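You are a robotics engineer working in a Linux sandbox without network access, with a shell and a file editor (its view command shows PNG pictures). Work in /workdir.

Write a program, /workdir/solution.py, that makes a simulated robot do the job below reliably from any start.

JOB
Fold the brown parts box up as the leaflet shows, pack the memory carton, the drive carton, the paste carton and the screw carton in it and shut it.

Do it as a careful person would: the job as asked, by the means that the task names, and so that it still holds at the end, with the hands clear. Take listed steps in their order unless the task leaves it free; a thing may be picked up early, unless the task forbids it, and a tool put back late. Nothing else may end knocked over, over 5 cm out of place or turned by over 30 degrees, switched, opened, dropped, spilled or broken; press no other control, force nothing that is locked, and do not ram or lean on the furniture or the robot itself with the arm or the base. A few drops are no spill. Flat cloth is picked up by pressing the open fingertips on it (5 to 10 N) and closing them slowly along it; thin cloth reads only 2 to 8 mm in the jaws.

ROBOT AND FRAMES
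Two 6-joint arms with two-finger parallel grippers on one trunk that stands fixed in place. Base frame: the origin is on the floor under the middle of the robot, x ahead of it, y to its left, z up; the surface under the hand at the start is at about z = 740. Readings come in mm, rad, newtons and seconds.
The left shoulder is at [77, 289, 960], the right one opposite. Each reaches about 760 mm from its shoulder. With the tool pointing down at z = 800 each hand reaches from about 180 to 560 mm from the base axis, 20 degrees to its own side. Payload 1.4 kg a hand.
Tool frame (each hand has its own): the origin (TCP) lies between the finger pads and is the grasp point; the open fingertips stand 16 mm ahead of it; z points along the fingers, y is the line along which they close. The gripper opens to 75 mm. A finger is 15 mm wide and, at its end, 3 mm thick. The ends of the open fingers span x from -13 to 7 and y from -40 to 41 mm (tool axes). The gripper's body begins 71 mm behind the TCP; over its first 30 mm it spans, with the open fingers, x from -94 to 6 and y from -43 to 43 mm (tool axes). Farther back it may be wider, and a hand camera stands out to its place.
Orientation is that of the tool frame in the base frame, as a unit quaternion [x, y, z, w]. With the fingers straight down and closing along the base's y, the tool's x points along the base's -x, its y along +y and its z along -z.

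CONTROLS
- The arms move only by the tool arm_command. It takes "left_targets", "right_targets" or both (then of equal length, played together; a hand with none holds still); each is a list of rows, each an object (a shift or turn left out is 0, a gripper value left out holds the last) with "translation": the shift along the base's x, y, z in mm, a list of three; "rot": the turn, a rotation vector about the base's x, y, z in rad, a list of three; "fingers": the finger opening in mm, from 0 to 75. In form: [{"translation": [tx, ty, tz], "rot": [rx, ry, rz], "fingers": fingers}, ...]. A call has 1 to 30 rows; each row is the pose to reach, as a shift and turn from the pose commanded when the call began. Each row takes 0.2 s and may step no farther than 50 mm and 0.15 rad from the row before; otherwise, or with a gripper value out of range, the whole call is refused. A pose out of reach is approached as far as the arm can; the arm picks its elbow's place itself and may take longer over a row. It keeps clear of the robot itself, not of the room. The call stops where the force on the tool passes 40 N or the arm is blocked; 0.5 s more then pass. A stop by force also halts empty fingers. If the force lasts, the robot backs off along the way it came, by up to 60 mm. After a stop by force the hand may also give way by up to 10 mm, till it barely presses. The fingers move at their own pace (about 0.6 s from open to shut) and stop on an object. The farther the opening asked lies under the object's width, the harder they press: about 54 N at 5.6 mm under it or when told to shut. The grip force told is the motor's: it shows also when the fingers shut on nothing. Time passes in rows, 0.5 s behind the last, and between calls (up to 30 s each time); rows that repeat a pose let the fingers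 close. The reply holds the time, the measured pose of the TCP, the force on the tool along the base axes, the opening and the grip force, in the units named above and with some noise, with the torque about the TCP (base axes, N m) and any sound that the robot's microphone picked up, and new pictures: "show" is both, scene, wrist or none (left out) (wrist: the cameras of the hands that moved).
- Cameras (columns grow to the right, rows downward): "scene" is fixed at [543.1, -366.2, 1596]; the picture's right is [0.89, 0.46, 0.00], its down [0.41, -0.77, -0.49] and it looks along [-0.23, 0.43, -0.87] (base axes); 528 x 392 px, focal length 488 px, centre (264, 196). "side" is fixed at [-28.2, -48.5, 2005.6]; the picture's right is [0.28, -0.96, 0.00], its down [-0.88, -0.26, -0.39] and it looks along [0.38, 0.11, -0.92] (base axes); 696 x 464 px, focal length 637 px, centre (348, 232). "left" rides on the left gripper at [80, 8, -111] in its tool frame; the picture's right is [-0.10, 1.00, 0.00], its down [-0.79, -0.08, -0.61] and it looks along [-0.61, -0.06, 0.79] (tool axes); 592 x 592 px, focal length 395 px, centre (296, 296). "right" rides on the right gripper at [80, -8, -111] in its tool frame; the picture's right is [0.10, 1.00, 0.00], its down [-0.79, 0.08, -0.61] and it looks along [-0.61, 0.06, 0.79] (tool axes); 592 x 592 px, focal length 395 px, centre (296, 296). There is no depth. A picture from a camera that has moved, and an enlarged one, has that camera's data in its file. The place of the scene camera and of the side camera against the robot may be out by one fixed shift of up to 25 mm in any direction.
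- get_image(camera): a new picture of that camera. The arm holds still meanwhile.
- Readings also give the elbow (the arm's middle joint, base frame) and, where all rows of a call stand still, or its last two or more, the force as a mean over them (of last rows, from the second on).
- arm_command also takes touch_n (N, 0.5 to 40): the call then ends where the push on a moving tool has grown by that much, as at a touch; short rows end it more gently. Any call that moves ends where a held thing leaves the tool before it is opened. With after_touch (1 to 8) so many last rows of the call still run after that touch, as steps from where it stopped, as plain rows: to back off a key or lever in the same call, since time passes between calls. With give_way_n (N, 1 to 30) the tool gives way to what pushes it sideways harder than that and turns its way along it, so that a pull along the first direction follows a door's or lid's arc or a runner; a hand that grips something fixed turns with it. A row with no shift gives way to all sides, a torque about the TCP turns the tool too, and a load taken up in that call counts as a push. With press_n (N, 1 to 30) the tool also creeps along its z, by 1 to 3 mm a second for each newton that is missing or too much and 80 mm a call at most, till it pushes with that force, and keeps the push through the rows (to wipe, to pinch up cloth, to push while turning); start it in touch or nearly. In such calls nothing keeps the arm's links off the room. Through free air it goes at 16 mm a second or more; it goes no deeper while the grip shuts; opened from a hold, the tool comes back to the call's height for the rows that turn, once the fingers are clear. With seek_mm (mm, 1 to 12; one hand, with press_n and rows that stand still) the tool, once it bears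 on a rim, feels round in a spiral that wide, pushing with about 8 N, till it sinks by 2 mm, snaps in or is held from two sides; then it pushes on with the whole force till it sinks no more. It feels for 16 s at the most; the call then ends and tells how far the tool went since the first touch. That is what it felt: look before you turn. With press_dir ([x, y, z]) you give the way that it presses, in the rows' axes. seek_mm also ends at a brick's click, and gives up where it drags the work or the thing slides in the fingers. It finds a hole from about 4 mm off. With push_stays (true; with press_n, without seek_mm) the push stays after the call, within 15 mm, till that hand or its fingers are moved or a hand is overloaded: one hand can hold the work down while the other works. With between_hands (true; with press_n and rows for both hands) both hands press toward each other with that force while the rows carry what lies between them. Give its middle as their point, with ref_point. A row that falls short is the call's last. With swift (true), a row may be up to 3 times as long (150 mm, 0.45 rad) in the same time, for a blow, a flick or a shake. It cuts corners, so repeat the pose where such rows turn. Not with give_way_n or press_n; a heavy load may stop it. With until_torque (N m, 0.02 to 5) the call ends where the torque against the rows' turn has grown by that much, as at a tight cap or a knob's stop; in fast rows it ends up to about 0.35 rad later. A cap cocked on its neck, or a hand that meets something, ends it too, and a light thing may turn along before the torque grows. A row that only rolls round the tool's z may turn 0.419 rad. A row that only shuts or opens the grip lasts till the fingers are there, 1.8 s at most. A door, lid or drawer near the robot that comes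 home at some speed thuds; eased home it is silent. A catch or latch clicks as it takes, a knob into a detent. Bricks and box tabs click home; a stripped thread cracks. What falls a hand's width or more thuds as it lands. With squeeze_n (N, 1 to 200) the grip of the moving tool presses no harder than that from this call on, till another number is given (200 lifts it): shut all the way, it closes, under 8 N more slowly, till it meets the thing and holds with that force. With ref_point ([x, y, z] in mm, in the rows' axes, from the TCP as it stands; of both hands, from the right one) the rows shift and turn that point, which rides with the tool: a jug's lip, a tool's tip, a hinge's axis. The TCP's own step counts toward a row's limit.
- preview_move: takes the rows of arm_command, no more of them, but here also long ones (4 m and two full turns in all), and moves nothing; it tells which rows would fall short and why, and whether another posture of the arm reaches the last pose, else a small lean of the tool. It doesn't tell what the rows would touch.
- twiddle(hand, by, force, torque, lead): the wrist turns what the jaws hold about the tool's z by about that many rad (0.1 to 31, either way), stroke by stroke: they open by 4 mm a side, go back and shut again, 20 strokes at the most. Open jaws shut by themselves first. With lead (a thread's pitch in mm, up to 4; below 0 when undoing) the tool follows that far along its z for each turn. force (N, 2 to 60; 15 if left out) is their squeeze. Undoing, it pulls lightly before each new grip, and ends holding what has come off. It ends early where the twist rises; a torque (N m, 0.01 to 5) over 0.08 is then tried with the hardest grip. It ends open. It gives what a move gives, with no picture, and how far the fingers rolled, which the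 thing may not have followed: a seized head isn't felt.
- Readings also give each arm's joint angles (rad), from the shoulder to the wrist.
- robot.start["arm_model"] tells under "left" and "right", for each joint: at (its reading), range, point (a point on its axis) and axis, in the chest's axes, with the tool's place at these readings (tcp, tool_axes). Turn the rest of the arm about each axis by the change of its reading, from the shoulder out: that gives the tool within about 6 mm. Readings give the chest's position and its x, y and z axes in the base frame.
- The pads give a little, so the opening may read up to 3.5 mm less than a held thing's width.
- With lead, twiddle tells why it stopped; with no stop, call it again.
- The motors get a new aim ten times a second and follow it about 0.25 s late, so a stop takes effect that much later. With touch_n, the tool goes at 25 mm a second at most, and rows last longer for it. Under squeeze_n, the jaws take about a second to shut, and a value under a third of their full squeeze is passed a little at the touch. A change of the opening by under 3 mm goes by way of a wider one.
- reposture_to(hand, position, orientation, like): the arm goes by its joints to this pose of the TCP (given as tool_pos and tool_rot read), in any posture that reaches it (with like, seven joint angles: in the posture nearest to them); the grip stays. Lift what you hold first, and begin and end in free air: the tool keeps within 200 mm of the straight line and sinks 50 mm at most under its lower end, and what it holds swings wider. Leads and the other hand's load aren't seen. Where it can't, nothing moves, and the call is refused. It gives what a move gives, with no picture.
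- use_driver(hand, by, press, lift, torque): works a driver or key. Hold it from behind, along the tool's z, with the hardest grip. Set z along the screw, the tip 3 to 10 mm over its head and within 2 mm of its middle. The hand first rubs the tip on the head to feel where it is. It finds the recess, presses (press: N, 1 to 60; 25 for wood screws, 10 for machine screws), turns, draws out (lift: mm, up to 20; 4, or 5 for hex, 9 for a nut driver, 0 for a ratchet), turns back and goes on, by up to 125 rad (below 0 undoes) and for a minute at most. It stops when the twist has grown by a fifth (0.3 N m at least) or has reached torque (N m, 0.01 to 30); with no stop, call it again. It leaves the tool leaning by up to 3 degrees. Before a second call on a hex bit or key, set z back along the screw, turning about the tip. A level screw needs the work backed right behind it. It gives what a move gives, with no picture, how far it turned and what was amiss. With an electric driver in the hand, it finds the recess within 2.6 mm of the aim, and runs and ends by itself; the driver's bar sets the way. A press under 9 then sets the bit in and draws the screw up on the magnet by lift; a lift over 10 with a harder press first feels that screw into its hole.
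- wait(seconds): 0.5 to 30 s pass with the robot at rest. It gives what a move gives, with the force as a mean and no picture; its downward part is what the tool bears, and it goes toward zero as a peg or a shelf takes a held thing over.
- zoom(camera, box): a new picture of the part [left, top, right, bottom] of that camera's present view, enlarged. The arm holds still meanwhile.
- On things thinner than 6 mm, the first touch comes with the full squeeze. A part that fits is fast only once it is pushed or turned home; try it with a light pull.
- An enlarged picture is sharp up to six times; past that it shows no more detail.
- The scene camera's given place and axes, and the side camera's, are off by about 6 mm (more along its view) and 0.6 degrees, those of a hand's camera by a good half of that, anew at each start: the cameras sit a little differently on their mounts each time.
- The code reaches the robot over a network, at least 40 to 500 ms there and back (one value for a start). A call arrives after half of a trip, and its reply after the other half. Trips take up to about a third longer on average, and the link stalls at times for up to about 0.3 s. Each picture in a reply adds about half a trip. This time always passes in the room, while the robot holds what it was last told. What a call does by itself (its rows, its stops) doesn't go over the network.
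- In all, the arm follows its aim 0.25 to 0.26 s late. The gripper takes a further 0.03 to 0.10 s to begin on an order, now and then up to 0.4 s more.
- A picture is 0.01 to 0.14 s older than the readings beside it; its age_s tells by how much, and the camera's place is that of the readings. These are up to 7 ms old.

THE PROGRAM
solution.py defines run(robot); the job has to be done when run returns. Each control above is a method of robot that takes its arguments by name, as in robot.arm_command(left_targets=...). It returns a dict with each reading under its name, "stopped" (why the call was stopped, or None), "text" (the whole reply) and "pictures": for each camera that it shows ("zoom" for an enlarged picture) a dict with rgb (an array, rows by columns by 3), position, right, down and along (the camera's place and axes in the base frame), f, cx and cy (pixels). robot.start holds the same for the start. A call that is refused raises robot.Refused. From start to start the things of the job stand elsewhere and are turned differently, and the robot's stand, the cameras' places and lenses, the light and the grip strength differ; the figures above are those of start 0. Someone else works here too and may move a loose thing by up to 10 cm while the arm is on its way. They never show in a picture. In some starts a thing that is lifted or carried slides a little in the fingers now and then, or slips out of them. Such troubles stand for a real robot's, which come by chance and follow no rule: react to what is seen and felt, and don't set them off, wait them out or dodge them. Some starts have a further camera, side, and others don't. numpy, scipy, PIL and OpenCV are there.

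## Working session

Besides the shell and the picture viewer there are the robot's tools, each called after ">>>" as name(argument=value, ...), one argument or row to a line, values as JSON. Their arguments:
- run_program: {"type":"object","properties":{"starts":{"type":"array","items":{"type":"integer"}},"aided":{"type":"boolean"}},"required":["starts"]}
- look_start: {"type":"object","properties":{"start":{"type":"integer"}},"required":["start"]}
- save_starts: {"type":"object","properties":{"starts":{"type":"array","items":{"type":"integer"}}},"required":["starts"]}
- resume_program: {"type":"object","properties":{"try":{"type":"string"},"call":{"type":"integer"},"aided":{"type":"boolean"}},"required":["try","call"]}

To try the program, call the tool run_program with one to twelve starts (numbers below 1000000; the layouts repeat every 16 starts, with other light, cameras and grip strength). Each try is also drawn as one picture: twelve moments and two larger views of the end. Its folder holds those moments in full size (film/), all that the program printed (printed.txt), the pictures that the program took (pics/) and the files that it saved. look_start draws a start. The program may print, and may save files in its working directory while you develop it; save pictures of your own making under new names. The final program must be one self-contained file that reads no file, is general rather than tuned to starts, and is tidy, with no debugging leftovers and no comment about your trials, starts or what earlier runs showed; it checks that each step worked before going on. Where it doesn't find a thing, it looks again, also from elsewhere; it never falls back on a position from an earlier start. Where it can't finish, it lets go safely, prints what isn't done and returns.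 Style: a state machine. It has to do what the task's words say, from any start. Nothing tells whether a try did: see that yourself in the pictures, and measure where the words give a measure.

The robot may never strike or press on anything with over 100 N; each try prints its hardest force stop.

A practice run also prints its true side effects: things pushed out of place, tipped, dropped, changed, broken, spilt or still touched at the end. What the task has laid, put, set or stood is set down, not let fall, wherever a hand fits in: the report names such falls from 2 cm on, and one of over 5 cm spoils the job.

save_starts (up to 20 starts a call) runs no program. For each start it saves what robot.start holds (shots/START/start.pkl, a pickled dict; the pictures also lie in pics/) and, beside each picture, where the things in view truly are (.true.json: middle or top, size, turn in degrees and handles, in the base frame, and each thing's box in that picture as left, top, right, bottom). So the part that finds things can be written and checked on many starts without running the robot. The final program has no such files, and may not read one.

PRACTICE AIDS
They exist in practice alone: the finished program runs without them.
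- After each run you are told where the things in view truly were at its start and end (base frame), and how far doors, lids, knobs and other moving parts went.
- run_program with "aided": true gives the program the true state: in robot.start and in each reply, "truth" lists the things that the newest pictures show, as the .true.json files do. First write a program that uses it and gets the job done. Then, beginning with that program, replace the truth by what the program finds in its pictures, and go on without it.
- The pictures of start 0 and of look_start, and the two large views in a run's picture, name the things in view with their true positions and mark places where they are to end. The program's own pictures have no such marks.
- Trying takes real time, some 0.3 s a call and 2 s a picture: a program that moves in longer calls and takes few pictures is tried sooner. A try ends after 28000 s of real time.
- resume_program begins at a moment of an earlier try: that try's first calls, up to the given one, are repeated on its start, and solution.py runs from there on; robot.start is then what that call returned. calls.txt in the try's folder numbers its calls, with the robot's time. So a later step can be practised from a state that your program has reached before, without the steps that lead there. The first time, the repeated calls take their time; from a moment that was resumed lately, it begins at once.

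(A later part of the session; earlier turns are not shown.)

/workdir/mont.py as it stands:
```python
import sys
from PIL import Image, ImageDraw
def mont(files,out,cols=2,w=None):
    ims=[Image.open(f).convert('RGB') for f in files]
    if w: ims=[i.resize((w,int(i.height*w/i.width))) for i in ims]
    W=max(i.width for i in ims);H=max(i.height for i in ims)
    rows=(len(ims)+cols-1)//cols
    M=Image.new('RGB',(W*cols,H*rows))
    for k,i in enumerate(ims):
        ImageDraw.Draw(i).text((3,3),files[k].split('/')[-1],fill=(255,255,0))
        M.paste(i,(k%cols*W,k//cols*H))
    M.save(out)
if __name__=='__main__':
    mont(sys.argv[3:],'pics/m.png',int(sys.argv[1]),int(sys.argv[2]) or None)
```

>>> resume_program(
  try="084_start96",
  call=440,
  aided=true,
)

```text
start 96: the program ran to its end; ended at 1065 s after 137 calls; force stops 0; side effects: none; picture: runs/085_start96/film.png
truly, at the start (base frame, mm): brown parts box middle [424.0, 154.0, 741.0], turned 2.0 degrees; memory carton middle [430.0, -137.0, 749.0], turned -165.0 degrees; brown parts box inside top [424.0, 155.0, 743.0], turned 2.0 degrees; drive carton middle [450.0, -212.0, 749.0], turned 9.0 degrees; paste carton middle [544.0, -87.0, 750.0], turned -18.0 degrees; screw carton middle [625.0, -134.0, 750.0], turned -144.0 degrees; thumb screw middle [333.0, -600.0, 789.0], turned -90.0 degrees; red shroud middle [375.0, -520.0, 787.0], turned -90.0 degrees; thumb screw middle [333.0, -440.0, 789.0], turned -90.0 degrees; black fan middle [375.0, -556.0, 775.0], turned -90.0 degrees; black fan middle [375.0, -484.0, 775.0], turned -90.0 degrees; thumb screw middle [417.0, -600.0, 789.0], turned -90.0 degrees; graphics card middle [371.0, -517.0, 766.0], turned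 -90.0 degrees; thumb screw middle [417.0, -440.0, 789.0], turned -90.0 degrees; brown parts box left side middle [313.0, 150.0, 741.0], turned to 0.0 degrees (shut 90.0, open 0.0); brown parts box left front ear middle [316.0, 53.0, 742.0], turned to 0.0 degrees (shut 90.0, open 0.0)
truly, at the end (base frame, mm): brown parts box middle [397.0, 62.0, 741.0], turned 1.0 degrees; memory carton middle [424.0, 90.0, 752.0], turned -179.0 degrees; paste carton middle [368.0, 36.0, 753.0], turned 1.0 degrees; screw carton middle [439.0, 36.0, 753.0], turned -90.0 degrees; brown parts box wall top middle [398.0, -7.0, 791.0], turned to 79.4 degrees (shut 90.0, open 0.0); brown parts box front wall middle [398.0, -10.0, 766.0], turned to 89.5 degrees (shut 90.0, open 0.0); brown parts box inner wall middle [398.0, -3.0, 768.0], turned to 99.6 degrees (shut 90.0, open 0.0); brown parts box left back ear middle [337.0, 129.0, 766.0], turned to 89.7 degrees (shut 90.0, open 0.0); brown parts box lid flap middle [398.0, 1.0, 766.0], turned to 85.4 degrees (shut 90.0, open 0.0); brown parts box back wall middle [396.0, 134.0, 766.0], turned to 87.6 degrees (shut 90.0, open 0.0); brown parts box lid middle [397.0, 69.0, 788.0], turned to 94.4 degrees (shut 90.0, open 0.0); brown parts box left lid wing middle [317.0, 65.0, 770.0], turned to 96.4 degrees (shut 90.0, open 0.0); brown parts box left side middle [311.0, 61.0, 766.0], turned to 89.6 degrees (shut 90.0, open 0.0); brown parts box right back ear middle [456.0, 131.0, 766.0], turned to 89.7 degrees (shut 90.0, open 0.0); brown parts box right lid wing middle [477.0, 67.0, 770.0], turned to 97.2 degrees (shut 90.0, open 0.0); brown parts box right side middle [484.0, 63.0, 766.0], turned to 89.6 degrees (shut 90.0, open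 0.0)
truly, parts that move: brown parts box left side turns from 90 (shut) to 0 (open) degrees: 0 at the start, 0 to 89.6 on the way, 89.6 at the end; brown parts box left front ear turns from 90 (shut) to 0 (open) degrees: 0 at the start, 0 to 89.6 on the way, 89.6 at the end; brown parts box front wall turns from 90 (shut) to 0 (open) degrees: 89.5 at the start, 89.5 to 90.3 on the way, 89.5 at the end; brown parts box wall top turns from 90 (shut) to 0 (open) degrees: 79.9 at the start, 79.3 to 79.9 on the way, 79.4 at the end; brown parts box inner wall turns from 90 (shut) to 0 (open) degrees: 99.2 at the start, 99.2 to 100.7 on the way, 99.6 at the end; brown parts box left lid wing turns from 90 (shut) to 0 (open) degrees: 97.1 at the start, 96.4 to 97.1 on the way, 96.4 at the end; brown parts box lid flap turns from 90 (shut) to 0 (open) degrees: 58.1 at the start, 58 to 104.7 on the way, 85.4 at the end; brown parts box left back ear turns from 90 (shut) to 0 (open) degrees: 90.6 at the start, 89.3 to 90.6 on the way, 89.7 at the end
```

```bash
cd /workdir && ./sum.sh 085; sed -n '/see that all/,$p' runs/085_start96/log.txt | cut -c1-170;  python3 mont.py 4 330 runs/085_start96/p*.jpg
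```

```text
== 085_start96 443st:LS90,RS90,LF90,RF90,LB91,RB90,FW90,WT81,IW98,BW38,FL58,LW97,RW98,@395,53,0 457fi:~(-1,3,1) 475pa:~(-1,3,1) 493pa:~(-1,3,1) 511pa: 529pa:~(0,3,1) 535se:~(-0,3,1) 562sh:BW86,LID89,FL126~87,LW104~96 577sh:LB74~90,RB75~90,BW90~88,FL59~85 [The box is folded, packed and shut.] [mem 236 cpu 14.550329943] 1064 s q 0.35 0.42
#535 986s see that all is in -> [395.1  53.5   0.2] LS=90 RS=90 LF=90 RF=90 LB=90 RB=90 FW=90 WT=81 IW=98 BW=38 LID=3 FL=58 LW=98 RW=98 q0.35 t1 @~(-0,3,1)
 #536 990s r tip(0.2,-82.1,76.3) lag(0,1,1) F(-1,-0,2) g0.0/26 dz0.0
 #537 T LS=89 RS=89 LB=90 RB=90 FW=90 WT=79 IW=100 BW=40 FL=58 LW=97 (396,59,741,0,0)
 #538 992s r tip(1.1,-81.8,41.2) lag(1,1,-1) F(-6,-1,2) g0.0/27 dz0.0
 #539 995s l tip(-1.5,256.1,62.8) lag(-1,0,1) F(-1,0,3) g0.0/41 dz-0.0
 #540 998s l tip(-2.3,189.0,34.9) lag(-2,1,-0) F(-1,-1,1) g75.1/0 dz-57.2
 #541 T LS=89 RS=89 FW=90 WT=79 IW=100 BW=44 FL=58 LW=97 RW=98 (396,59,741,0,0)
 #542 1002s l tip(-0.9,45.4,57.6) lag(-2,0,-1) F(-3,2,-0) g74.7/0 dz-37.8
 #542 1002s r tip(0.0,-74.6,42.6) lag(-0,0,0) F(-1,-1,1) g0.0/26 dz0.0
 #543 T LB=90 RB=90 FW=90 WT=79 IW=100 BW=90 LID=64 FL=58 LW=97 RW=98 (396,58,741,0,0)
 #544 1004s r tip(-1.9,-76.7,101.8) lag(-2,-0,0) F(-4,-1,1) g0.0/27 dz0.0
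 #545 1006s l tip(3.1,36.9,63.1) lag(0,7,-4) F(-4,5,0) g75.1/0 dz-38.3
 #545 1006s r tip(-0.3,-53.3,81.5) lag(-1,-4,-1) F(-5,-6,2) g0.0/27 dz0.0
 #546 T LB=90 RB=90 FW=90 WT=79 IW=100 BW=90 LID=65 FL=105 LW=97 RW=98 (398,60,741,0,0)
 #547 1009s l tip(2.4,39.8,53.2) lag(2,-6,2) F(-2,1,2) g75.1/0 dz-19.9
 #547 1009s r tip(0.4,-60.5,52.6) lag(0,3,7) F(-2,-0,6) g0.0/27 dz0.0
 #548 T LB=89 RB=89 FW=90 WT=79 IW=100 BW=87 LID=83 FL=92 LW=97 RW=98 (397,62,741,1,0)
 #549 1010s r tip(-0.9,-85.0,78.1) lag(-1,-0,-2) F(-0,2,-2) g0.0/27 dz0.0
 #550 1011s r tip(-0.1,-84.4,99.2) lag(0,0,-1) F(-0,-0,-2) g0.0/26 dz0.0
 #551 1012s r tip(0.3,-45.4,96.3) lag(0,-1,1) F(-6,-2,1) g0.0/27 dz0.0
 #552 1015s r tip(-1.7,-48.6,52.1) lag(-1,2,5) F(1,-0,2) g0.0/26 dz0.0
 #553 T LB=90 RB=90 FW=90 WT=79 IW=100 BW=88 LID=92 FL=87 LW=96 RW=97 (397,62,741,1,0)
 #554 1017s l tip(-0.1,42.6,90.1) lag(-1,-0,-2) F(1,0,-4) g75.1/0 dz-18.7
 #556 1029s r tip(-1.3,-48.0,89.3) lag(1,1,-2) F(-0,-1,-3) g0.0/27 dz0.0
 #557 1032s r tip(-77.6,-162.1,243.1) lag(0,1,1) F(4,2,1) g0.0/26 dz0.0
 #558 1034s l tip(-83.1,197.8,237.2) lag(-0,-2,-0) F(2,-0,2) g0.0/42 dz-0.0
#562 1034s shut the lid -> [397.2  55.1   1. ] LS=90 RS=90 LF=90 RF=90 LB=88 RB=89 FW=90 WT=81 IW=98 BW=86 LID=89 FL=126 LW=104 RW=101 q0.40 t3 FL~87 LW~96
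 #563 1041s r tip(-0.6,-85.6,100.8) lag(-1,-1,1) F(-5,-1,-0) g0.0/26 dz0.0
 #564 T LS=89 RS=89 FW=90 WT=79 IW=100 BW=88 LID=93 FL=87 LW=96 RW=97 (397,62,741,1,0)
 #565 1042s r tip(-0.6,-85.6,100.9) lag(-1,-1,1) F(-4,-1,0) g0.0/27 dz0.0
 #566 1043s r tip(-2.5,-45.1,94.7) lag(-2,-0,-0) F(-5,-3,-0) g0.0/26 dz0.0
 #567 1046s r tip(-0.7,-53.1,47.7) lag(0,0,3) F(-2,-1,3) g0.0/26 dz0.0
 #568 T LS=90 RS=90 FW=90 WT=79 IW=100 BW=88 LID=94 FL=86 LW=96 RW=97 (397,62,741,1,0)
 #569 1048s l tip(-83.1,195.6,277.1) lag(-0,-2,0) F(-2,1,-3) g0.0/42 dz-0.0
 #571 1060s r tip(-0.2,-52.3,84.8) lag(1,1,-2) F(1,0,-2) g0.0/26 dz0.0
 #572 1063s r tip(-80.7,-161.7,241.7) lag(1,2,-1) F(4,0,-0) g0.0/27 dz0.0
 #573 1064s l tip(-83.4,198.8,238.1) lag(-1,-1,1) F(2,-0,2) g0.0/41 dz-0.0
#577 1064s shut the lid -> [396.8  55.7   1.2] LS=90 RS=90 LF=90 RF=90 LB=74 RB=75 FW=90 WT=81 IW=98 BW=90 LID=90 FL=59 LW=106 RW=101 q0.42 t3 LB~90 RB~90 BW~88 FL~85 LW~
The box is folded, packed and shut.
mem 236 cpu 14.550329943
```

View /workdir/pics/m.png

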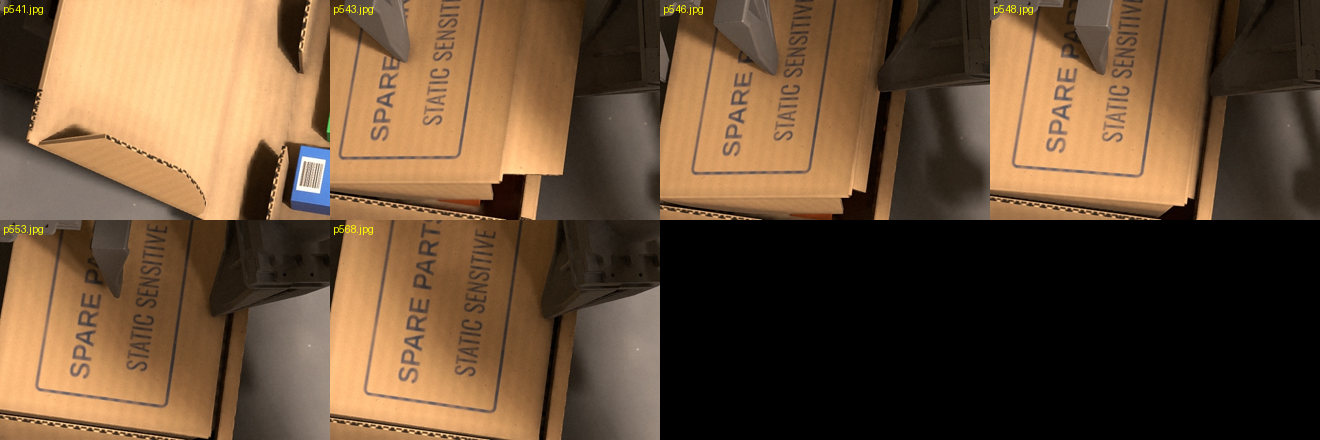

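```bash
cd /workdir; cat src/c_view.py src/e_fit.py
```

```text
# ---------------------------------------------------------------- pictures

def camera_pose(picture):
    axes = np.c_[picture["right"], picture["down"], picture["along"]]
    return pose(picture["position"], Rotation.from_matrix(axes).as_matrix())


def gripper_solids(width):
    """Convex pieces of a gripper in its tool frame; the last two are its motor and its camera."""
    sections = ((16, -5, 3), (-8, -28, 7), (-36, -56, 18), (-48, -94, 23), (-62, -94, 23))
    solids = []
    for sign in (-1, 1):
        rings = [block((back, 6.5), (sign * width / 2, sign * (width / 2 + thick)), (z,))
                 for z, back, thick in sections]
        solids += [np.r_[a, b] for a, b in zip(rings, rings[1:])]
    reach = max(43, width / 2 + 23)
    return solids + [block((-94, 6), (-reach, reach), (-66, -57)), block((-94, 6), (-43, 43), (-82, -62)),
                     block((-74, -15), (-29, 29), (-185, -82)), block((-15, 100), (-20, 20), (-130, -100))]


class View:
    """A picture with the true pose of its camera."""

    def __init__(self, picture, where, side=None):
        self.rgb = picture["rgb"]
        self.pose = where
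        self.side = side
        self.f = picture["f"]
        self.centre = vec(picture["cx"], picture["cy"]) - 0.5
        self.smooth = cv2.GaussianBlur(self.rgb.astype(np.float32), (0, 0), 0.7)
        red, _, blue = cv2.split(self.smooth)
        self.brown = (red - blue) / (red + blue + 20)
        self.clear = np.ones(self.rgb.shape[:2], np.uint8)

    def project(self, points):
        """Pixels and depths of world points."""
        return self.project_local(apply(inverse(self.pose), points))

    def project_local(self, points):
        depth = points[..., 2]
        return self.centre + self.f * points[..., :2] / np.maximum(depth, 5.0)[..., None], depth

    def on_level(self, pixels, z):
        """The world points at height z that these pixels show."""
        pixels = (np.asarray(pixels, float) - self.centre) / self.f
        rays = np.concatenate([pixels, np.ones_like(pixels[..., :1])], -1) @ self.pose[:3, :3].T
        return self.pose[:3, 3] + rays * ((z - self.pose[2, 3]) / np.minimum(rays[..., 2:], -1e-3))

    def hide_robot(self, arms):
        """Mark the pixels that the arms cover."""
        for side, arm in arms.items():
            own, tool = side == self.side, arm.actual
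            solids = [apply(tool, solid) for solid in gripper_solids(arm.width)]
            if own:
                solids = solids[:-2]
            else:
                joints = arm.skeleton(arm.joints(tool))[0]
                ball = block((-32, 32), (-32, 32), (-32, 32))
                solids += [np.r_[a + ball, b + ball] for a, b in zip(joints, joints[1:])]
            for solid in solids:
                pixels, depth = self.project(solid)
                if (depth > 15).sum() > 2:
                    hull = cv2.convexHull(np.clip(pixels[depth > 15], -9000, 9000).astype(np.int32))
                    cv2.fillConvexPoly(self.clear, hull, 0)
                    rim = (4 if own else 8) * self.f / max(depth.mean(), 100)
                    cv2.polylines(self.clear, [hull], True, 0, int(rim) + 1)

    @staticmethod
    def sample(image, pixels, border=cv2.BORDER_REPLICATE):
        grid = np.asarray(pixels, np.float32)
        flat = grid.reshape(len(grid), -1, 2)
        values = cv2.remap(image, flat[..., 0], flat[..., 1], cv2.INTER_LINEAR, borderMode=border)
        return values.reshape(grid.shape[:-1] + image.shape[2:])

    def shows(self, points):
        pixels, depth = self.project(points)
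        return (depth > 25) & (self.sample(self.clear, pixels, cv2.BORDER_CONSTANT) > 0)

    def from_above(self, image, xs, ys, z):
        """An image laid out on a level grid (rows along y), and where the grid is in view."""
        grid = np.stack([*np.meshgrid(xs, ys), np.full((len(ys), len(xs)), z)], -1)
        return self.sample(image, self.project(grid)[0]), self.shows(grid)


# ---------------------------------------------------------------- the box in pictures

def rims(spacing=7.0):
    """Points round every panel: (place, direction, outward normal, face normal), and the panel's number."""
    frames, owners = [], []
    for number, (_, _, _, outline) in enumerate(PANELS.values()):
        for a, b in zip(np.array(outline, float), np.roll(np.array(outline, float), -1, 0)):
            count, along = round(np.linalg.norm(b - a) / spacing), unit(b - a)
            for share in (np.arange(count) + 0.5) / max(count, 1):
                frames.append([(*(a + share * (b - a)), CARD / 2, 1), (*along, 0, 0),
                               (along[1], -along[0], 0, 0), (0, 0, 1, 0)])
                owners.append(number)
    return np.array(frames).transpose(0, 2, 1), np.array(owners)


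RIMS, RIM_OWNERS = rims()


def dot(a, b):
    return np.einsum("...i,...i->...", a, b)


def contours(panels, eye, left_out):
    """The edges of the folded box that show from a point, all in the box frame: points on them,
    points just beside them, and whether no other card lies behind them."""
    points, along, outward, face = (panels[RIM_OWNERS, :3] @ RIMS).transpose(2, 0, 1)
    aside = unit(np.cross(along, points - eye))
    aside *= np.sign(dot(aside, outward))[:, None]
    points = points + face * np.sign(dot(aside, face))[:, None] * CARD / 2
    beside = points + 2 * aside
    flat = (np.r_[[eye], beside] - panels[:, None, :3, 3]) @ panels[:, :3, :3]
    origin, target = flat[:, :1], flat[:, 1:]
    share = origin[..., 2] / (origin[..., 2] - target[..., 2] + 1e-9)
    met = panel_at(origin + share[..., None] * (target - origin)) == np.arange(len(panels))[:, None]
    shown = ~(met & ((share < 1) | (np.abs(target[..., 2]) < 5))).any(0)
    shown &= np.array([name not in left_out for name in PANELS])[RIM_OWNERS]
    return points[shown], beside[shown], ~met.any(0)[shown]


class Edges:
    """How well lines in a picture pass for edges of card, at one degree of blur."""

    def __init__(self, view, blur):
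        self.view, self.blur = view, blur
        layers = []
        for layer, gain in ((np.log(view.smooth.sum(2) + 30), 3.5), (view.brown.clip(-0.15, 0.25), 9.0)):
            layer = cv2.GaussianBlur(layer, (0, 0), blur) * (gain * math.hypot(blur, 1))
            layers += [cv2.Sobel(layer, cv2.CV_32F, 1, 0), cv2.Sobel(layer, cv2.CV_32F, 0, 1)]
        self.slopes = np.dstack(layers)

    def rate(self, points, beside, outer):
        """From -1 to 1 for each world point; 0 where it is out of sight. Outer ones show against the table."""
        view = self.view
        pixels = view.project(points)[0]
        across = unit(view.project(beside)[0] - pixels)
        slopes = view.sample(self.slopes, pixels)
        shade, colour = dot(slopes[..., :2], across), -dot(slopes[..., 2:], across)
        shade = shade ** 2 / (dot(slopes[..., :2], slopes[..., :2]) + 1)
        colour = colour * np.abs(colour) / (dot(slopes[..., 2:], slopes[..., 2:]) + 6)
        inside = view.sample(view.brown, pixels - (2 + self.blur) * across)
        rating = np.where(outer, colour + 0.2 * shade - 0.25, 0.8 * shade - 0.25) - np.interp(inside, (0, 0.1), (0.4, 0))
        return rating * view.sample(view.clear, pixels, cv2.BORDER_CONSTANT)


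def shapes(name, angles):
    """The ways in which the creases of a panel may be bent."""
    ears = [ear for ear in borne_by(name)[1:] if "ear" in ear and angles[ear] < 20]
    if ears:
        return [{name: side, **dict.fromkeys(ears, ear)} for side in range(0, 111, 2) for ear in (0, -8, -14, -22)
                if side > 66 or not ear]
    if name == "front wall":
        return [{name: wall, "wall top": max(0.0, 0.5 * curl - 10), "inner wall": min(curl, 0.5 * curl + 10)}
                for wall in range(0, 91, 3) for curl in range(0, 181, 6) if curl < 40 + 2 * wall]
    if name == "back wall" and angles["tipped"]:
        return [{name: wall, "lid": 0.0} for wall in range(20, 91, 2)]
    if name == "back wall":
        return [{name: wall, "lid": lid} for wall in range(0, 91, 3) for lid in range(-3, 97, 3) if lid < 25 + wall]
    return [{name: angle} for angle in range(-50 if "ear" in name else 0, 131, 2)]


class BoxFit:
    """Fits the box's place and creases to some views. Each view may differ a little about the place."""

    def __init__(self, box, table, views, tipped):
        self.box, self.table, self.views = box, table, views
        self.coarse, self.fine = ([Edges(view, blur) for view in views] for blur in (2.5, 0.8))
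        self.places = [box.place.copy() for _ in views]
        self.angles = {**box.angles, "tipped": tipped}
        self.unknown = set()  # panels that are left out for now

    def outlines(self, angles):
        panels = np.array(list(panel_poses(angles).values()))
        outlines = []
        for view, place in zip(self.views, self.places):
            lying = on_table(*place)
            points, beside, outer = contours(panels, apply(inverse(lying), view.pose[:3, 3]), self.unknown)
            outlines.append((points, beside, outer & self.table.lies_behind(view, apply(lying, points))))
        return outlines

    @staticmethod
    def rate(edges, outline, places):
        """The ratings of an outline's points, for each of some places."""
        poses = np.array([on_table(*place)[:3].T for place in places])
        points, beside = (part @ poses[:, :3] + poses[:, 3:] for part in outline[:2])
        return edges.rate(points, beside, outline[2])

    def shift(self, reach, swing):
        """Try all places within a reach and a turn."""
        span = np.arange(-reach, reach + 1, 5)
        places = np.mean(self.places, 0) + block(span, span, np.arange(-swing, swing + 1, 2))
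        outlines = [[part[outline[2]][::2] for part in outline] for outline in self.outlines(self.angles)]
        scores = [sum(self.rate(edges, outline, some).sum(1) for edges, outline in zip(self.coarse, outlines))
                  for some in np.array_split(places, len(places) // 2000 + 1)]
        self.places = [places[np.concatenate(scores).argmax()]] * len(self.views)

    def settle(self):
        """Let each view find its own best place nearby."""
        middle = np.mean(self.places, 0)
        for index, outline in enumerate(self.outlines(self.angles)):
            for size in (1.6, 1.6, 0.8, 0.4, 0.2):
                places = self.places[index] + size * block((-1, 0, 1), (-1, 0, 1), (-0.4, 0, 0.4))
                strays = (((places - middle) * (1, 1, 3)) ** 2).sum(1)
                self.places[index] = places[(self.rate(self.fine[index], outline, places).sum(1) - strays / 3).argmax()]

    def bend(self, changes, maps):
        """Take the best of some changes of the creases. What doesn't show is taken to be as expected."""
        def score(angles):
            surprise = np.interp([abs(angle - self.box.angles[name]) for name, angle in angles.items()],
                                 (0, 12, 90), (0, 2.4, 7)).sum()
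            return sum(self.rate(edges, outline, [place]).sum()
                       for edges, outline, place in zip(maps, self.outlines(angles), self.places)) - surprise

        self.angles = max(({**self.angles, **change} for change in [{}] + changes), key=score)

    def polish(self, steps):
        self.settle()
        follower = {"front wall": "inner wall", "wall top": "inner wall", "back wall": "lid"}
        for name in filter(self.box.loose.__contains__, PANELS):
            changes = [{name: self.angles[name] + sign * step} for step in steps for sign in (-1, 1)]
            if follower.get(name) in self.box.loose:
                total = self.angles[name] + self.angles[follower[name]]
                changes += [{**change, follower[name]: total - change[name] - (change[name] - self.angles[name]) / 2}
                            for change in changes]
            self.bend([change for change in changes if min(change.values()) > -2 or "ear" in name], self.fine)

    def agreement(self):
        """For each view, the sum of the outline's ratings and how many of its points are in sight."""
        ratings = [self.rate(edges, outline, [place])[0][outline[2]]
                   for edges, outline, place in zip(self.fine, self.outlines(self.angles), self.places)]
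        return np.array([(rating.sum(), np.count_nonzero(rating)) for rating in ratings])

    @property
    def quality(self):
        total, count = self.agreement().sum(0)
        return total / max(count, 40)

    @property
    def place(self):
        return np.average(self.places, 0, self.agreement()[:, 0].clip(1e-3) ** 2)

    def still_holds(self, index, view):
        """Whether a later view from the same camera shows the edges that one of the views showed."""
        outline, place = self.outlines(self.angles)[index], self.places[index]
        before, now = (self.rate(edges, outline, [place])[0] for edges in (self.fine[index], Edges(view, 0.8)))
        telling = (before > 0.3) & (now != 0)
        return telling.sum() < 20 or now[telling].mean() > 0.55 * before[telling].mean()

    def run(self, worked, reach=20, swing=8):
        """Fit afresh after some panels were worked on."""
        self.unknown = {other for name in worked for other in PANELS
                        if (other in borne_by(name)) != (name == "back wall" and self.angles["tipped"])}
        self.shift(reach, swing)
        self.settle()
        self.unknown = set()
        for name in worked:
            changes = shapes(name, self.angles)
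            self.box.loose.update(changes[0])
            self.bend(changes, self.coarse if name.endswith("wall") else self.fine)
        self.polish((2, 4, 6, 9, 12))
        self.polish((1, 2, 4))
        return self
```

```bash
cd /workdir && cat src/f_table.py
```

```text
# ---------------------------------------------------------------- the cartons and the table

BEARINGS = np.array([level(angle)[:2] for angle in range(0, 360, 10)])


def tint(colour, rgb):
    """How strongly each pixel has a colour, from about 0 to 0.3."""
    # Card in deep shadow is as orange as the paste carton, only darker.
    red, green, blue = cv2.split(rgb / (rgb.sum(2, keepdims=True) + 30).clip(220 * (colour == "orange")))
    return {"green": green - np.maximum(red, blue), "blue": blue - (red + green) / 2 - 0.02,
            "orange": np.minimum(red - green, 2 * (green - blue)) - 0.03, "white": rgb.min(2) / 1000}[colour]


def fit_block(hull, eye, size):
    """Fit a block that rests on the table to its outline, as cast on the table from the eye.
    Returns the misfit and the block's x, y and yaw."""
    yaws = np.arange(0, 180, 1.5)
    axes = np.stack([np.c_[cosd(yaws), sind(yaws)], np.c_[-sind(yaws), cosd(yaws)]], 1)
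    corners = (vec((1, 1), (-1, 1), (-1, -1), (1, -1)) * size[:2] / 2) @ axes
    scale = (eye[2] - TABLE_Z) / (eye[2] - TABLE_Z - size[2])
    extent = (hull @ BEARINGS.T).max(0)
    top = (scale * corners @ BEARINGS.T).max(1)
    feet = (corners + (eye[:2] - hull.mean(0)) * (1 - 1 / scale)) @ BEARINGS.T
    # A side face may be too dark to show.
    outlines = [top, np.maximum(top, feet.max(1))] + [np.maximum(top, feet[:, [k - 1, k]].max(1)) for k in range(4)]
    miss = extent - np.array(outlines)
    middle = miss @ BEARINGS * 2 / len(BEARINGS)
    miss -= middle @ BEARINGS.T
    misfit = np.hypot(miss.std(2), 0.4 * miss.mean(2))
    best = np.unravel_index(misfit.argmin(), misfit.shape)
    return misfit[best], vec(*(eye[:2] + (middle[best] - eye[:2]) / scale), yaws[best[1]])


class Carton:
    """A carton, its place (x, y, yaw) if known, and its slot in the box frame."""

    def __init__(self, name, colour, size, slot):
        self.name, self.colour, self.slot = name, colour, slot
        self.size = vec(*size)  # length, width and height as it rests
        self.rests = [self.size[order] for order in ([0, 1, 2], [0, 2, 1], [1, 2, 0])]
        self.place = None
        self.former = []  # the places from which it has been moved
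        self.stowed = None  # its pose in the box frame, while it lies in the box
        self.dropped = False  # it was lifted, and has not been set down since

    @property
    def pose(self):
        return on_table(*self.place)

    def corners(self, where):
        return apply(where, block((-0.5, 0.5), (-0.5, 0.5), (0, 1)) * self.size)

    def margin(self, where):
        """How far the carton, at a pose in the box frame, is from where the lid, its wings and its flap come down."""
        u, v, z = self.corners(where).T
        return min(76 - np.abs(u).max(), v.min() + 57, 70 - v.max(), 44 - z.max())

    def is_inside(self):
        return self.stowed is not None and bool(self.margin(self.stowed) > 0)

    @property
    def stray(self):
        """How far from its slot it lies, if it is in the box."""
        if self.stowed is None:
            return 0.0
        return np.linalg.norm(shift_between(self.slot, vec(*self.stowed[:2, 3], heading(self.stowed[:, 0]))))

    def is_packed(self):
        return self.is_inside() and not self.dropped

    def note_box(self, box):
        self.stowed = inverse(box.pose) @ self.pose if self.place is not None and box.has(self.place) else None

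    def follow_box(self, box):
        if self.stowed is not None:
            where = box.pose @ self.stowed
            self.place = vec(*where[:2, 3], heading(where[:, 0]))

    def gaps(self, points):
        beyond = np.abs(apply(inverse(self.pose), points) - Z * self.size / 2) - self.size / 2
        return np.linalg.norm(beyond.clip(0), axis=-1)

    def footprints(self, places):
        """Points all over the carton's waist, for each of some places."""
        waist = block(np.linspace(-0.5, 0.5, 9), np.linspace(-0.5, 0.5, 4), (0.5,)) * self.size
        x, y, yaw = np.array(places).T[..., None]
        return np.stack([x + waist[:, 0] * cosd(yaw) - waist[:, 1] * sind(yaw),
                         y + waist[:, 0] * sind(yaw) + waist[:, 1] * cosd(yaw), 0 * x + waist[:, 2] + TABLE_Z], -1)

    def sightings(self, view, centre, reach, cell=1.0):
        """The patches of a view that may be this carton, as (misfit, place, size)."""
        span = np.arange(-reach, reach, cell)
        rgb, seen = view.from_above(view.smooth, centre[0] + span, centre[1] + span, TABLE_Z)
        strength, square = tint(self.colour, rgb), np.ones((3, 3), np.uint8)
        seen[[0, -1]] = seen[:, [0, -1]] = False
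        for least in np.geomspace(0.03, 0.24, 20):
            patches = cv2.morphologyEx(((strength > least) & seen).astype(np.uint8), cv2.MORPH_CLOSE, square)
            for contour in cv2.findContours(patches, cv2.RETR_LIST, cv2.CHAIN_APPROX_SIMPLE)[0]:
                hull = cv2.convexHull(contour)
                if not 900 < cv2.contourArea(hull) * cell ** 2 < min(7000, 1.7 * cv2.contourArea(contour) * cell ** 2):
                    continue
                inside = cv2.fillConvexPoly(np.zeros_like(patches), hull, 1)
                ring = cv2.dilate(inside, square, iterations=4) > cv2.dilate(inside, square)
                (own, purest), around = np.percentile(strength[inside > 0], (70, 88)), np.median(strength[ring])
                if not seen[ring].all() or own < 1.22 * around or purest < 0.08 * (self.colour != "white"):
                    continue
                for doubt, size in zip((0, 0.5, 0.8), self.rests):
                    misfit, place = fit_block(centre[:2] + span[hull[:, 0]], view.pose[:3, 3], size)
                    yield misfit + doubt, place, size

    def find(self, views, centre, reach):
        """Look for the carton within reach of a point. Its place is None if it isn't there."""
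        def doubt(sighting):
            misfit, place, size = sighting
            expected = np.linalg.norm(shift_between(centre, place)) < 10 and np.array_equal(size, self.size)
            return misfit - expected

        best = min((sighting for view in views for sighting in self.sightings(view, centre, reach)), key=doubt, default=None)
        _, self.place, self.size = best if best and doubt(best) < 1.6 else (0, None, self.size)
        return self.place is not None


class Table:
    """Where the table top is bare, but for the box and the cartons, and where its front edge is."""

    CELL = 4.0
    XS, YS = np.arange(160, 880, CELL), np.arange(-420, 300, CELL)
    # The leaflets stand behind the table's front part. In it, only the nearest row of things is taken to be low.
    LOW, ROW, FRONT_PART = 30.0, 105.0, 285.0

    def __init__(self):
        self.edge = 0.0
        self.distances = None

    def cells(self, points):
        return (points[..., :2] - (self.XS[0], self.YS[0])) / self.CELL

    def patches(self, view):
        """The cells that a view shows, those that have the table's colour, and those that are surely table."""
        layers, seen = view.from_above(np.dstack([view.brown, view.smooth.sum(2)]), self.XS, self.YS, TABLE_Z)
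        brown, light = cv2.split(cv2.medianBlur(layers[..., [0, 1, 1]].copy(), 3))[:2]
        smooth = cv2.morphologyEx(layers[..., 1].copy(), cv2.MORPH_GRADIENT, np.ones((2, 2))) < 0.13 * light
        near = seen & (self.XS < max(self.edge, 240) + self.FRONT_PART)
        grey = near & (brown < 0.12)
        if not grey.any():
            return seen, grey, grey
        grey &= np.abs(brown - np.sort(brown[grey])[grey.sum() // 3]) < 0.02
        brown, light = brown - np.median(brown[grey]), light / np.median(light[grey])
        # Shadows are warmer than the lit table.
        grey = seen & (brown > -0.04) & (brown < np.interp(light, (0.5, 0.95), (0.11, 0.03))) & (light < 1.35)
        labels = cv2.connectedComponents(cv2.erode((grey & smooth).astype(np.uint8), np.ones((3, 3))))[1]
        inner = np.isin(labels, labels[near & (labels > 0)])
        return seen, grey, grey & cv2.dilate(inner.astype(np.uint8), np.ones((5, 5)))

    def find_edge(self, views):
        steps = sum((grey[:, 4:] & (seen & ~grey)[:, :-4]).sum(0) - (grey[:, :-4] & seen[:, 4:]).sum(0)
                    for seen, grey, _ in map(self.patches, views))
        return self.XS[2 + np.convolve(steps, (1, 2, 2, 2, 1), "same")[:70].argmax()]

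    def chart(self, views, known):
        """Map the table from some views. Known things, each given by its corners, count as bare table."""
        self.edge = self.edge or self.find_edge(views)
        bare = np.max([self.patches(view)[2] for view in views], axis=0)
        for view in views:
            for corners in known:
                if view.shows(corners).any():
                    shade = self.cells(view.on_level(view.project(corners)[0], TABLE_Z))
                    cv2.fillConvexPoly(bare, cv2.convexHull(np.round(shade).astype(np.int32)), 1)
        self.measure(bare)

    def measure(self, bare):
        free = cv2.morphologyEx(bare, cv2.MORPH_CLOSE, np.ones((5, 5), np.uint8)) * (self.XS > self.edge)
        free = cv2.morphologyEx(free, cv2.MORPH_OPEN, np.ones((7, 7), np.uint8))
        front = (self.XS > self.edge) & (self.XS < self.edge + self.FRONT_PART)
        nearest = self.YS[((1 - free[:, front]).sum(1) * self.CELL > 70) & (self.YS < -80)].max(initial=self.YS[0])
        low = (self.XS < self.edge + self.FRONT_PART) & (self.YS > nearest - self.ROW)[:, None]
        self.distances = self.CELL * np.dstack([(cv2.distanceTransform(room, cv2.DIST_L2, 5) - 0.75).clip(0, 100)
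                                                for room in (free, free | low)])

    def distances_at(self, points):
        """How far the ground under some points is from any other thing, and from any tall one."""
        return np.moveaxis(View.sample(self.distances, self.cells(points)), -1, 0)

    def gaps(self, points):
        to_any, to_tall = self.distances_at(points)
        return np.minimum(to_tall, np.hypot(to_any, (points[..., 2] - TABLE_Z - self.LOW).clip(0)))

    def lies_behind(self, view, points):
        behind = view.on_level(view.project(points)[0], TABLE_Z)
        return (behind[:, 0] > self.edge + 3) & (behind[:, 1] < 450)
```

```bash
cd /workdir && cat src/i_pack.py; awk 'length>120{print FILENAME":"FNR": "length}' src/[a-z]_*.py; python3 -m pyflakes --version
```

```text
# ---------------------------------------------------------------- moving the cartons

# A way to take hold of a carton: the tool's pose in the carton's frame, the carton's width between
# the fingers, their opening as they come down, and how good the hold is.
Grip = namedtuple("Grip", "pose across opening merit")
# A move of a carton to a goal. With nothing between the fingers, it is dragged.
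Move = namedtuple("Move", "carton grip goal")


class Packer:
    """Moves the cartons with the right hand: out of the folding's way, into reach, and into the box."""

    LEEWAY = 2.5  # the least gap between the gripper and anything else
    BODY = (180, 868)  # the hand's camera keeps ahead of this x or over this z, for the robot's own base
    YARD = (470, -90)  # around here, between the box and the other things, a carton is easiest to take

    def __init__(self, rig, box, table, cartons, eyes):
        self.rig, self.box, self.table, self.cartons, self.eyes = rig, box, table, cartons, eyes
        self.arm = rig.arms["right"]

    def resting(self, place):
        """The pose of a carton at a place, which may be on the box's floor."""
        return on_table(*place) @ pose(CARD * Z * self.box.has(place))

    def obstacles(self, *absent):
        """A function that tells how far points are from all that stands on the table but these cartons."""
        card = self.box.cloud()
        card = cKDTree(apply(self.box.pose, card[card[:, 2] > 5]))
        things = [self.table] + [other for other in self.cartons if other not in absent and other.place is not None]
        return lambda points: np.min([card.query(points, distance_upper_bound=30)[0] - CARD / 2]
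                                     + [thing.gaps(points) for thing in things], axis=0)

    def in_the_way(self, points, margin=0.0):
        """Which points lie where the blank will pass on its way to the bench, or where the hands fold it."""
        box = self.box
        there = vec(*box.bench[:2], box.place[2])
        places = np.r_[np.linspace(box.place, there, 12), np.linspace(there, box.bench, 6)]
        swept = cKDTree(np.concatenate([apply(on_table(*place), EDGE_POINTS)[:, :2] for place in places]))
        aside, ahead = np.abs(points[..., 0] - box.bench[0]) - margin, box.bench[1] - points[..., 1] - margin
        return ((swept.query(points[..., :2], distance_upper_bound=30)[0] < 8 + margin)
                | (aside < 100) & (ahead < 195) | (aside < 165) & (ahead < 135))

    def blocking(self):
        return [carton for carton in self.cartons
                if carton.place is None or self.in_the_way(carton.footprints([carton.place])).any()]

    def leeway(self, tool, opening, gaps, room=0.1):
        """How near the gripper comes to anything at a pose and over it; 0 if it can't get there."""
        farther = pose(8 * level(heading(tool[:3, 3] - self.arm.base)) + 15 * Z) @ tool
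        if min(self.arm.room(tool), self.arm.room(farther) + 0.05) < room:
            return 0.0
        cloud = apply(tool, gripper_cloud(opening))
        camera = apply(tool, gripper_solids(opening)[-1]).min(0)
        return min(gaps(np.r_[cloud, cloud[::4] + 30 * Z, cloud[::4] + 65 * Z]).min(), camera[2] - TABLE_Z - 12,
                   max(camera[::2] - self.BODY))

    @staticmethod
    def holds(carton, leans=(-12, 0, 10, 20, 28, 35), yaws=(0, 180, 90, -90), backs=(0, 12)):
        """Ways to take a carton between the fingers, in the middle or somewhat toward the hand's back."""
        length, width, height = carton.size
        return [Grip(tip_at(max(11.5, height - 10) * Z - back * level(yaw), attitude(yaw, lean, yaw), (0, 0, TIP - 5)),
                     across, across + (18 if carton.stowed is None else 12), -abs(lean - 8) / 8 - across / 10 - back / 8)
                for yaw in yaws for across in [length if yaw % 180 else width] if across < 50
                for lean in leans for back in backs if back < length / 4]

    def plan_transfer(self, carton, goals, gaps):
        """The move that lifts a carton to the first of some goals that it can, with the best grip; or None."""
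        def leeway(place, grip, opening):
            return self.leeway(self.resting(place) @ grip.pose, opening, gaps)

        grips = [(leeway(carton.place, grip, grip.opening), grip) for grip in self.holds(carton)]
        grips = [(taking, grip) for taking, grip in grips if taking > (self.LEEWAY if carton.stowed is None else 0)]
        for goal in goals if grips else ():
            plans = [(grip.merit + min(taking, 8) + min(setting, 8) - grip.pose[:3, 0] @ level(40 - place[2]), grip, place)
                     for place in (goal, goal + 180 * Z) for taking, grip in grips
                     for setting in [leeway(place, grip, grip.across + 7)]
                     if setting > 0 and leeway(place, grip, grip.across) > self.LEEWAY]
            if plans:
                return Move(carton, *max(plans, key=lambda plan: plan[0])[1:])
        return None

    def touches(self, carton):
        """Ways to set one finger on a carton, rolled onto its rubber pad, while the other hangs beside it."""
        length, _, height = carton.size
        outward = heading(carton.place - self.arm.base) - carton.place[2]
        for lean, along, swing in product((12, 25, 35, 41, 47, 52), (0, length / 2 - 14, 14 - length / 2), (5, 25, -15, 50, -35)):
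            point, yaw = vec(along, 0, height), outward + swing
            beside = (carton.corners(np.eye(4)) - point) @ level(yaw + 90)
            for opening, finger in sorted((round(10 - (finger * beside).min()), finger) for finger in (-1, 1)):
                if opening < 60:
                    rot = turn(level(yaw), 9 * finger) @ attitude(yaw, lean, yaw)
                    yield Grip(tip_at(point, rot, (6, finger * opening / 2, TIP)), 0, opening, 0)

    def plan_drag(self, carton, goals, gaps):
        """The move that draws a carton under a fingertip to the first of some goals that it can; or None."""
        def is_clear(grip, places):
            return all(self.leeway(on_table(*place) @ grip.pose, grip.opening, gaps) > self.LEEWAY for place in places)

        grips = deque(islice((grip for grip in self.touches(carton) if is_clear(grip, [carton.place])), 10))
        grips.rotate(-3 * sum(np.linalg.norm((former - carton.place)[:2]) < 15 for former in carton.former))
        for goal in goals if grips and carton.stowed is None else ():
            length = np.linalg.norm(goal - carton.place)
            ways = np.linspace(0, length, int(length / 6) + 2)
            passing = gaps(carton.footprints(carton.place + ways[:, None] * unit(goal - carton.place))).min(1)
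            for grip in grips if (passing >= np.minimum(6, passing[0] - 0.5 + ways / 8)).all() else ():
                if is_clear(grip, np.linspace(goal, carton.place, 6)[:-1]):
                    return Move(carton, grip, goal)
        return None

    def is_handy(self, carton, place, gaps):
        """Whether a carton at this place could be gripped in a way that suits the box."""
        return any(self.leeway(on_table(*place) @ grip.pose, grip.opening, gaps, 0.17) > self.LEEWAY + 2.5
                   for grip in self.holds(carton, (10, 20), (0, 180), (0,)))

    def free_places(self, carton, gaps, lifted):
        """Places for a carton other than where it is or has been, the best first."""
        places = block(np.arange(self.table.edge + 35, 680, 12), np.arange(-290, 0, 10),
                       (0, 30, 60, 90) if lifted else carton.place[2:])
        ways = [np.linalg.norm((places - former)[:, :2], axis=1) for former in [carton.place] + carton.former]
        prints = carton.footprints(places)
        room = gaps(prints).min(1)
        free = (np.min(ways, 0) > 18) & (room > 7) & (self.box.locked or ~self.in_the_way(prints, 10).any(1))
        far = np.linalg.norm(places[:, :2] - self.arm.base[:2], axis=1).clip(430)
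        crosswise = np.abs(unit(places - carton.place) @ carton.pose[:3, 1])
        tipping = (crosswise * carton.size[2] > 0.75 * carton.size[1] - 4) & (not lifted)
        return places[free][np.argsort((0.05 * ways[0] + 0.2 * far + 30 * tipping - np.minimum(room, 20))[free])]

    def plan_shift(self, carton, handy, absent=(), spared=None):
        """The best move of a carton to a free place, or to a handy one, that leaves room for another move."""
        gaps = self.obstacles(carton, *absent)

        def goals(lifted):
            places = self.free_places(carton, gaps, lifted)
            if not handy:
                places = places[np.argsort(np.linalg.norm(places[:, :2] - self.YARD, axis=1) // 25, kind="stable")]
            if spared and len(places):
                places = places[~self.hinders(carton, places, spared)]
            yield from (place for place in places if not handy or self.is_handy(carton, place, gaps))

        return self.plan_transfer(carton, goals(True), gaps) or self.plan_drag(carton, goals(False), gaps)

    @staticmethod
    def hinders(carton, places, move):
        """At which of some places a carton would be near the room that another one's move takes."""
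        stops = np.linspace(move.carton.place, move.goal, 2 if move.grip.across else 16)
        hand = apply(move.grip.pose, gripper_cloud(move.grip.opening))
        taken = np.concatenate([*move.carton.footprints(stops), *(apply(on_table(*stop), hand) for stop in stops)])
        return np.isfinite(cKDTree(taken).query(carton.footprints(places), distance_upper_bound=21)[0]).any(1)

    def make_way(self, carton, plan):
        """Make the move that is planned for a carton, or else move one of the others out of its way.

        The plan is a function of the cartons that are to be taken as absent.
        """
        others = sorted((other for other in self.cartons if other is not carton and other.stowed is None),
                        key=lambda other: np.linalg.norm(other.place[:2] - carton.place[:2]))
        wishes = ((plan(absent), absent) for count in (1, 2, 3) for absent in combinations(others, count))
        move = (plan(())
                or first(self.plan_shift(other, handy, spared=wish) for wish, absent in wishes if wish
                         for handy in (True, False) for other in absent if self.hinders(other, [other.place], wish)[0])
                or first(self.plan_shift(some, False) for some in sorted([carton] + others, key=lambda c: len(c.former))))
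        if not move:
            raise Trouble(f"there is no way to get at the {carton.name}")
        self.make(move)

    def make(self, move):
        move.carton.former.append(move.carton.place)
        (self.transfer if move.grip.across else self.drag)(*move)

    def clear(self):
        self.eyes.find_lost_cartons()
        for carton in sorted(self.blocking(), key=lambda carton: carton.place[1])[:1]:
            self.make_way(carton, lambda absent: self.plan_shift(carton, True, absent) or self.plan_shift(carton, False, absent))

    def slots_for(self, carton, gaps):
        """Places at or near a carton's slot that leave room for it and the fingers, the best first."""
        grip = self.holds(carton, (22,), (0,), (0,))[0]
        fingers = apply(grip.pose, gripper_cloud(grip.across + 7))
        needed = np.r_[fingers[fingers[:, 2] < 55], carton.footprints([(0, 0, 0)])[0] - TABLE_Z * Z]
        slots = []
        for offset in block(range(-12, 13, 3), range(-8, 9, 2), (0,)):
            u, v, yaw = carton.slot + offset
            place = vec(*apply(self.box.pose, (u, v, 0))[:2], self.box.place[2] + yaw)
            room = min(gaps(apply(self.resting(place), needed)).min(), carton.margin(pose((u, v, CARD), turn(Z, yaw))) - 2)
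            if room > 0.5:
                slots.append((np.linalg.norm(offset) / 4 - min(room, 4), place))
        return [place for _, place in sorted(slots, key=lambda slot: slot[0])[:5]]

    def plan_stowing(self, carton, absent=()):
        gaps = self.obstacles(carton, *absent)
        return self.plan_transfer(carton, self.slots_for(carton, gaps), gaps)

    def pack(self, carton):
        """One move toward having a carton in its slot. One that fell into the box is set down anew if it can be."""
        self.eyes.find_lost_cartons()
        if carton.is_inside():
            carton.dropped, astray = False, [carton] * carton.dropped
        elif self.slots_for(carton, self.obstacles(carton)):
            astray = []
        else:
            astray = [other for other in self.cartons if other is not carton and other.stray > 4]
        move = first(self.plan_stowing(other) for other in sorted(astray, key=lambda other: -other.stray))
        if move:
            self.make(move)
        elif not carton.is_inside():
            self.make_way(carton, lambda absent: self.plan_stowing(carton, absent) or self.plan_shift(carton, True, absent))

    def check_contents(self):
        """Look into the box. A carton that doesn't show there, but on the table, is no longer packed."""
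        unpacked = first(carton for carton in self.cartons if not carton.is_packed())
        if unpacked:
            self.pack(unpacked)
            return
        view = self.eyes.view_of(self.box.place, 30)
        for carton in self.cartons:
            former = carton.place, carton.stowed, carton.size
            if not self.eyes.spot(carton, carton.place, view):
                self.eyes.survey()
            if carton.place is None or carton.stowed is not None and not carton.is_inside():
                carton.place, carton.stowed, carton.size = former

    def feel(self, tool, height, aside):
        """Let a fingertip, or both, down from a pose onto a surface. Returns how much higher than thought it is."""
        rig, arm = self.rig, self.arm
        spot = min(block((-5, 6), (aside * np.sign(tool[2, 1]),), (TIP,)), key=lambda corner: apply(tool, corner)[2])
        touching = pose((height - apply(tool, spot)[2]) * Z) @ tool
        rig.move({"right": [pose(20 * Z) @ tool]}, step=15)
        rig.move({"right": [touching, arm.pushing(pose(-6 * Z) @ touching, -2.5 * Z, spot)]}, step=6)
        felt = apply(blend(arm.actual, arm.aim, -0.17), spot)[2] - height
        rig.move({"right": [pose((felt + 6) * Z) @ touching]}, step=8)
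        return felt

    def close_in(self, carton, grip):
        """Look at a carton from near by and feel for it. Returns the pose at which the hand meets it."""
        rig, expected, opening = self.rig, carton.place, grip.opening
        hover = max((rig.raised("right", self.resting(expected) @ grip.pose @ pose(-back * Z), up)
                     for back, up in ((65, 40), (30, 65), (0, 80))), key=lambda tool: min(self.arm.room(tool), 0.04))
        rig.travel("right", hover, opening, self.box.clearance("right"))
        if not self.eyes.spot(carton, expected, rig.hand_view("right")):
            raise Trouble(f"the {carton.name} is gone")
        if np.linalg.norm(shift_between(expected, carton.place)) > 15:
            raise Trouble(f"the {carton.name} isn't where it was")
        resting = self.resting(expected + shift_between(expected, carton.place))
        sight = apply(resting, Z * carton.size) - (self.arm.actual @ self.arm.mount)[:3, 3]
        rig.travel("right", rig.raised("right", resting @ grip.pose, 62), opening, 0)
        carton.place = carton.stowed = None
        height, aside = (0, 0) if grip.across else (carton.size[2], opening / 2)
        felt = self.feel(resting @ grip.pose, resting[2, 3] + height, aside)
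        if felt > 9:
            raise Trouble(f"the fingers came down on something by the {carton.name}")
        return pose(sight * felt / sight[2]) @ resting @ grip.pose

    def check_arrival(self, carton, goal):
        self.rig.lift("right", 55)
        if not self.eyes.spot(carton, goal):
            raise Trouble(f"the {carton.name} isn't where it was put")

    def transfer(self, carton, grip, goal):
        """Lift a carton, carry it as low as may be and set it down."""
        rig, setting = self.rig, self.resting(goal) @ grip.pose
        taking = self.close_in(carton, grip)
        rig.move({"right": [taking]})
        rig.move({"right": [0]}, squeeze_n=25)
        if abs(self.arm.width + 1 - grip.across) > 4:
            raise Trouble(f"the fingers missed the {carton.name}")

        def safely(low):
            tips = apply(low, [FINGERTIPS])
            to_box = np.linalg.norm((np.abs(apply(inverse(self.box.pose), tips)[0, :2]) - (87, 72)).clip(0))
            nearest = min(self.table.distances_at(tips)[1][0], to_box if self.box.angles["front wall"] > 45 else np.inf)
            return rig.raised("right", low, np.interp(nearest, (65, 110), (34, 0)))

        begin, end = (rig.raised("right", low, 32) for low in (taking, setting))
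        way = [safely(low) for low in [begin] + rig.swing_way("right", begin, end)]
        carton.dropped = True
        try:
            rig.move({"right": [pose(10 * Z) @ taking] + way + [pose(20 * Z) @ setting]}, step=20, laden=True)
        except Trouble:
            if self.arm.width > grip.across - 5:
                rig.travel("right", taking, height=80)
            raise
        rig.move({"right": [pose(-Z) @ setting]}, step=5, laden=True)
        carton.dropped = self.arm.width < grip.across - 5
        rig.move({"right": [grip.across + 7]})
        self.check_arrival(carton, goal)

    def drag(self, carton, grip, goal):
        """Draw a carton over the table under a fingertip."""
        rig, end = self.rig, on_table(*goal) @ grip.pose
        begin = self.close_in(carton, grip)
        end[2, 3] = begin[2, 3]
        onward = unit(end[:3, 3] - begin[:3, 3])
        across = on_table(*goal)[:3, 1]
        # Pressed behind its middle, a narrow carton doesn't tip over.
        behind = pose(-across * (onward @ across) * (carton.size[1] / 4 - 3))
        begin, end = behind @ pose(-3 * onward) @ begin, behind @ end

        def pressing(tool, up, press, pull):
            return rig.raised("right", self.arm.pushing(pose(up * Z) @ tool, pull * onward - press * Z), 0)

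        rig.move({"right": [pressing(begin, 6, 0, 0), pressing(begin, 0, 0, 0), pressing(begin, -2, 5, 0)]}, step=6)
        rig.move({"right": [pressing(begin, -2.5, 5, 1.8), pressing(end, -2.5, 5, 1.8)]}, step=11)
        aim = end
        for _ in range(2):
            short = (apply(end, FINGERTIPS) - apply(self.arm.actual, FINGERTIPS)) * (1, 1, 0)
            aim = pose(short.clip(-18, 18)) @ aim
            if short @ onward > 5 and self.arm.room(pressing(aim, -2.5, 5, 1.8)) > 0:
                rig.move({"right": [pressing(aim, -2.5, 5, 1.8)]}, step=6)
        self.check_arrival(carton, goal)


src/d_box.py:151: 125
src/e_fit.py:61: 121
src/f_table.py:118: 125
src/g_eyes.py:148: 122
src/h_fold.py:79: 125
src/h_fold.py:247: 125
src/h_fold.py:277: 122
src/h_fold.py:358: 124
src/h_fold.py:359: 125
src/i_pack.py:62: 121
src/i_pack.py:74: 123
src/i_pack.py:86: 130
src/i_pack.py:161: 122
src/i_pack.py:173: 129
src/i_pack.py:184: 123
src/i_pack.py:206: 124
src/j_job.py:54: 122
src/j_job.py:126: 122
python3.13: No module named pyflakes
```

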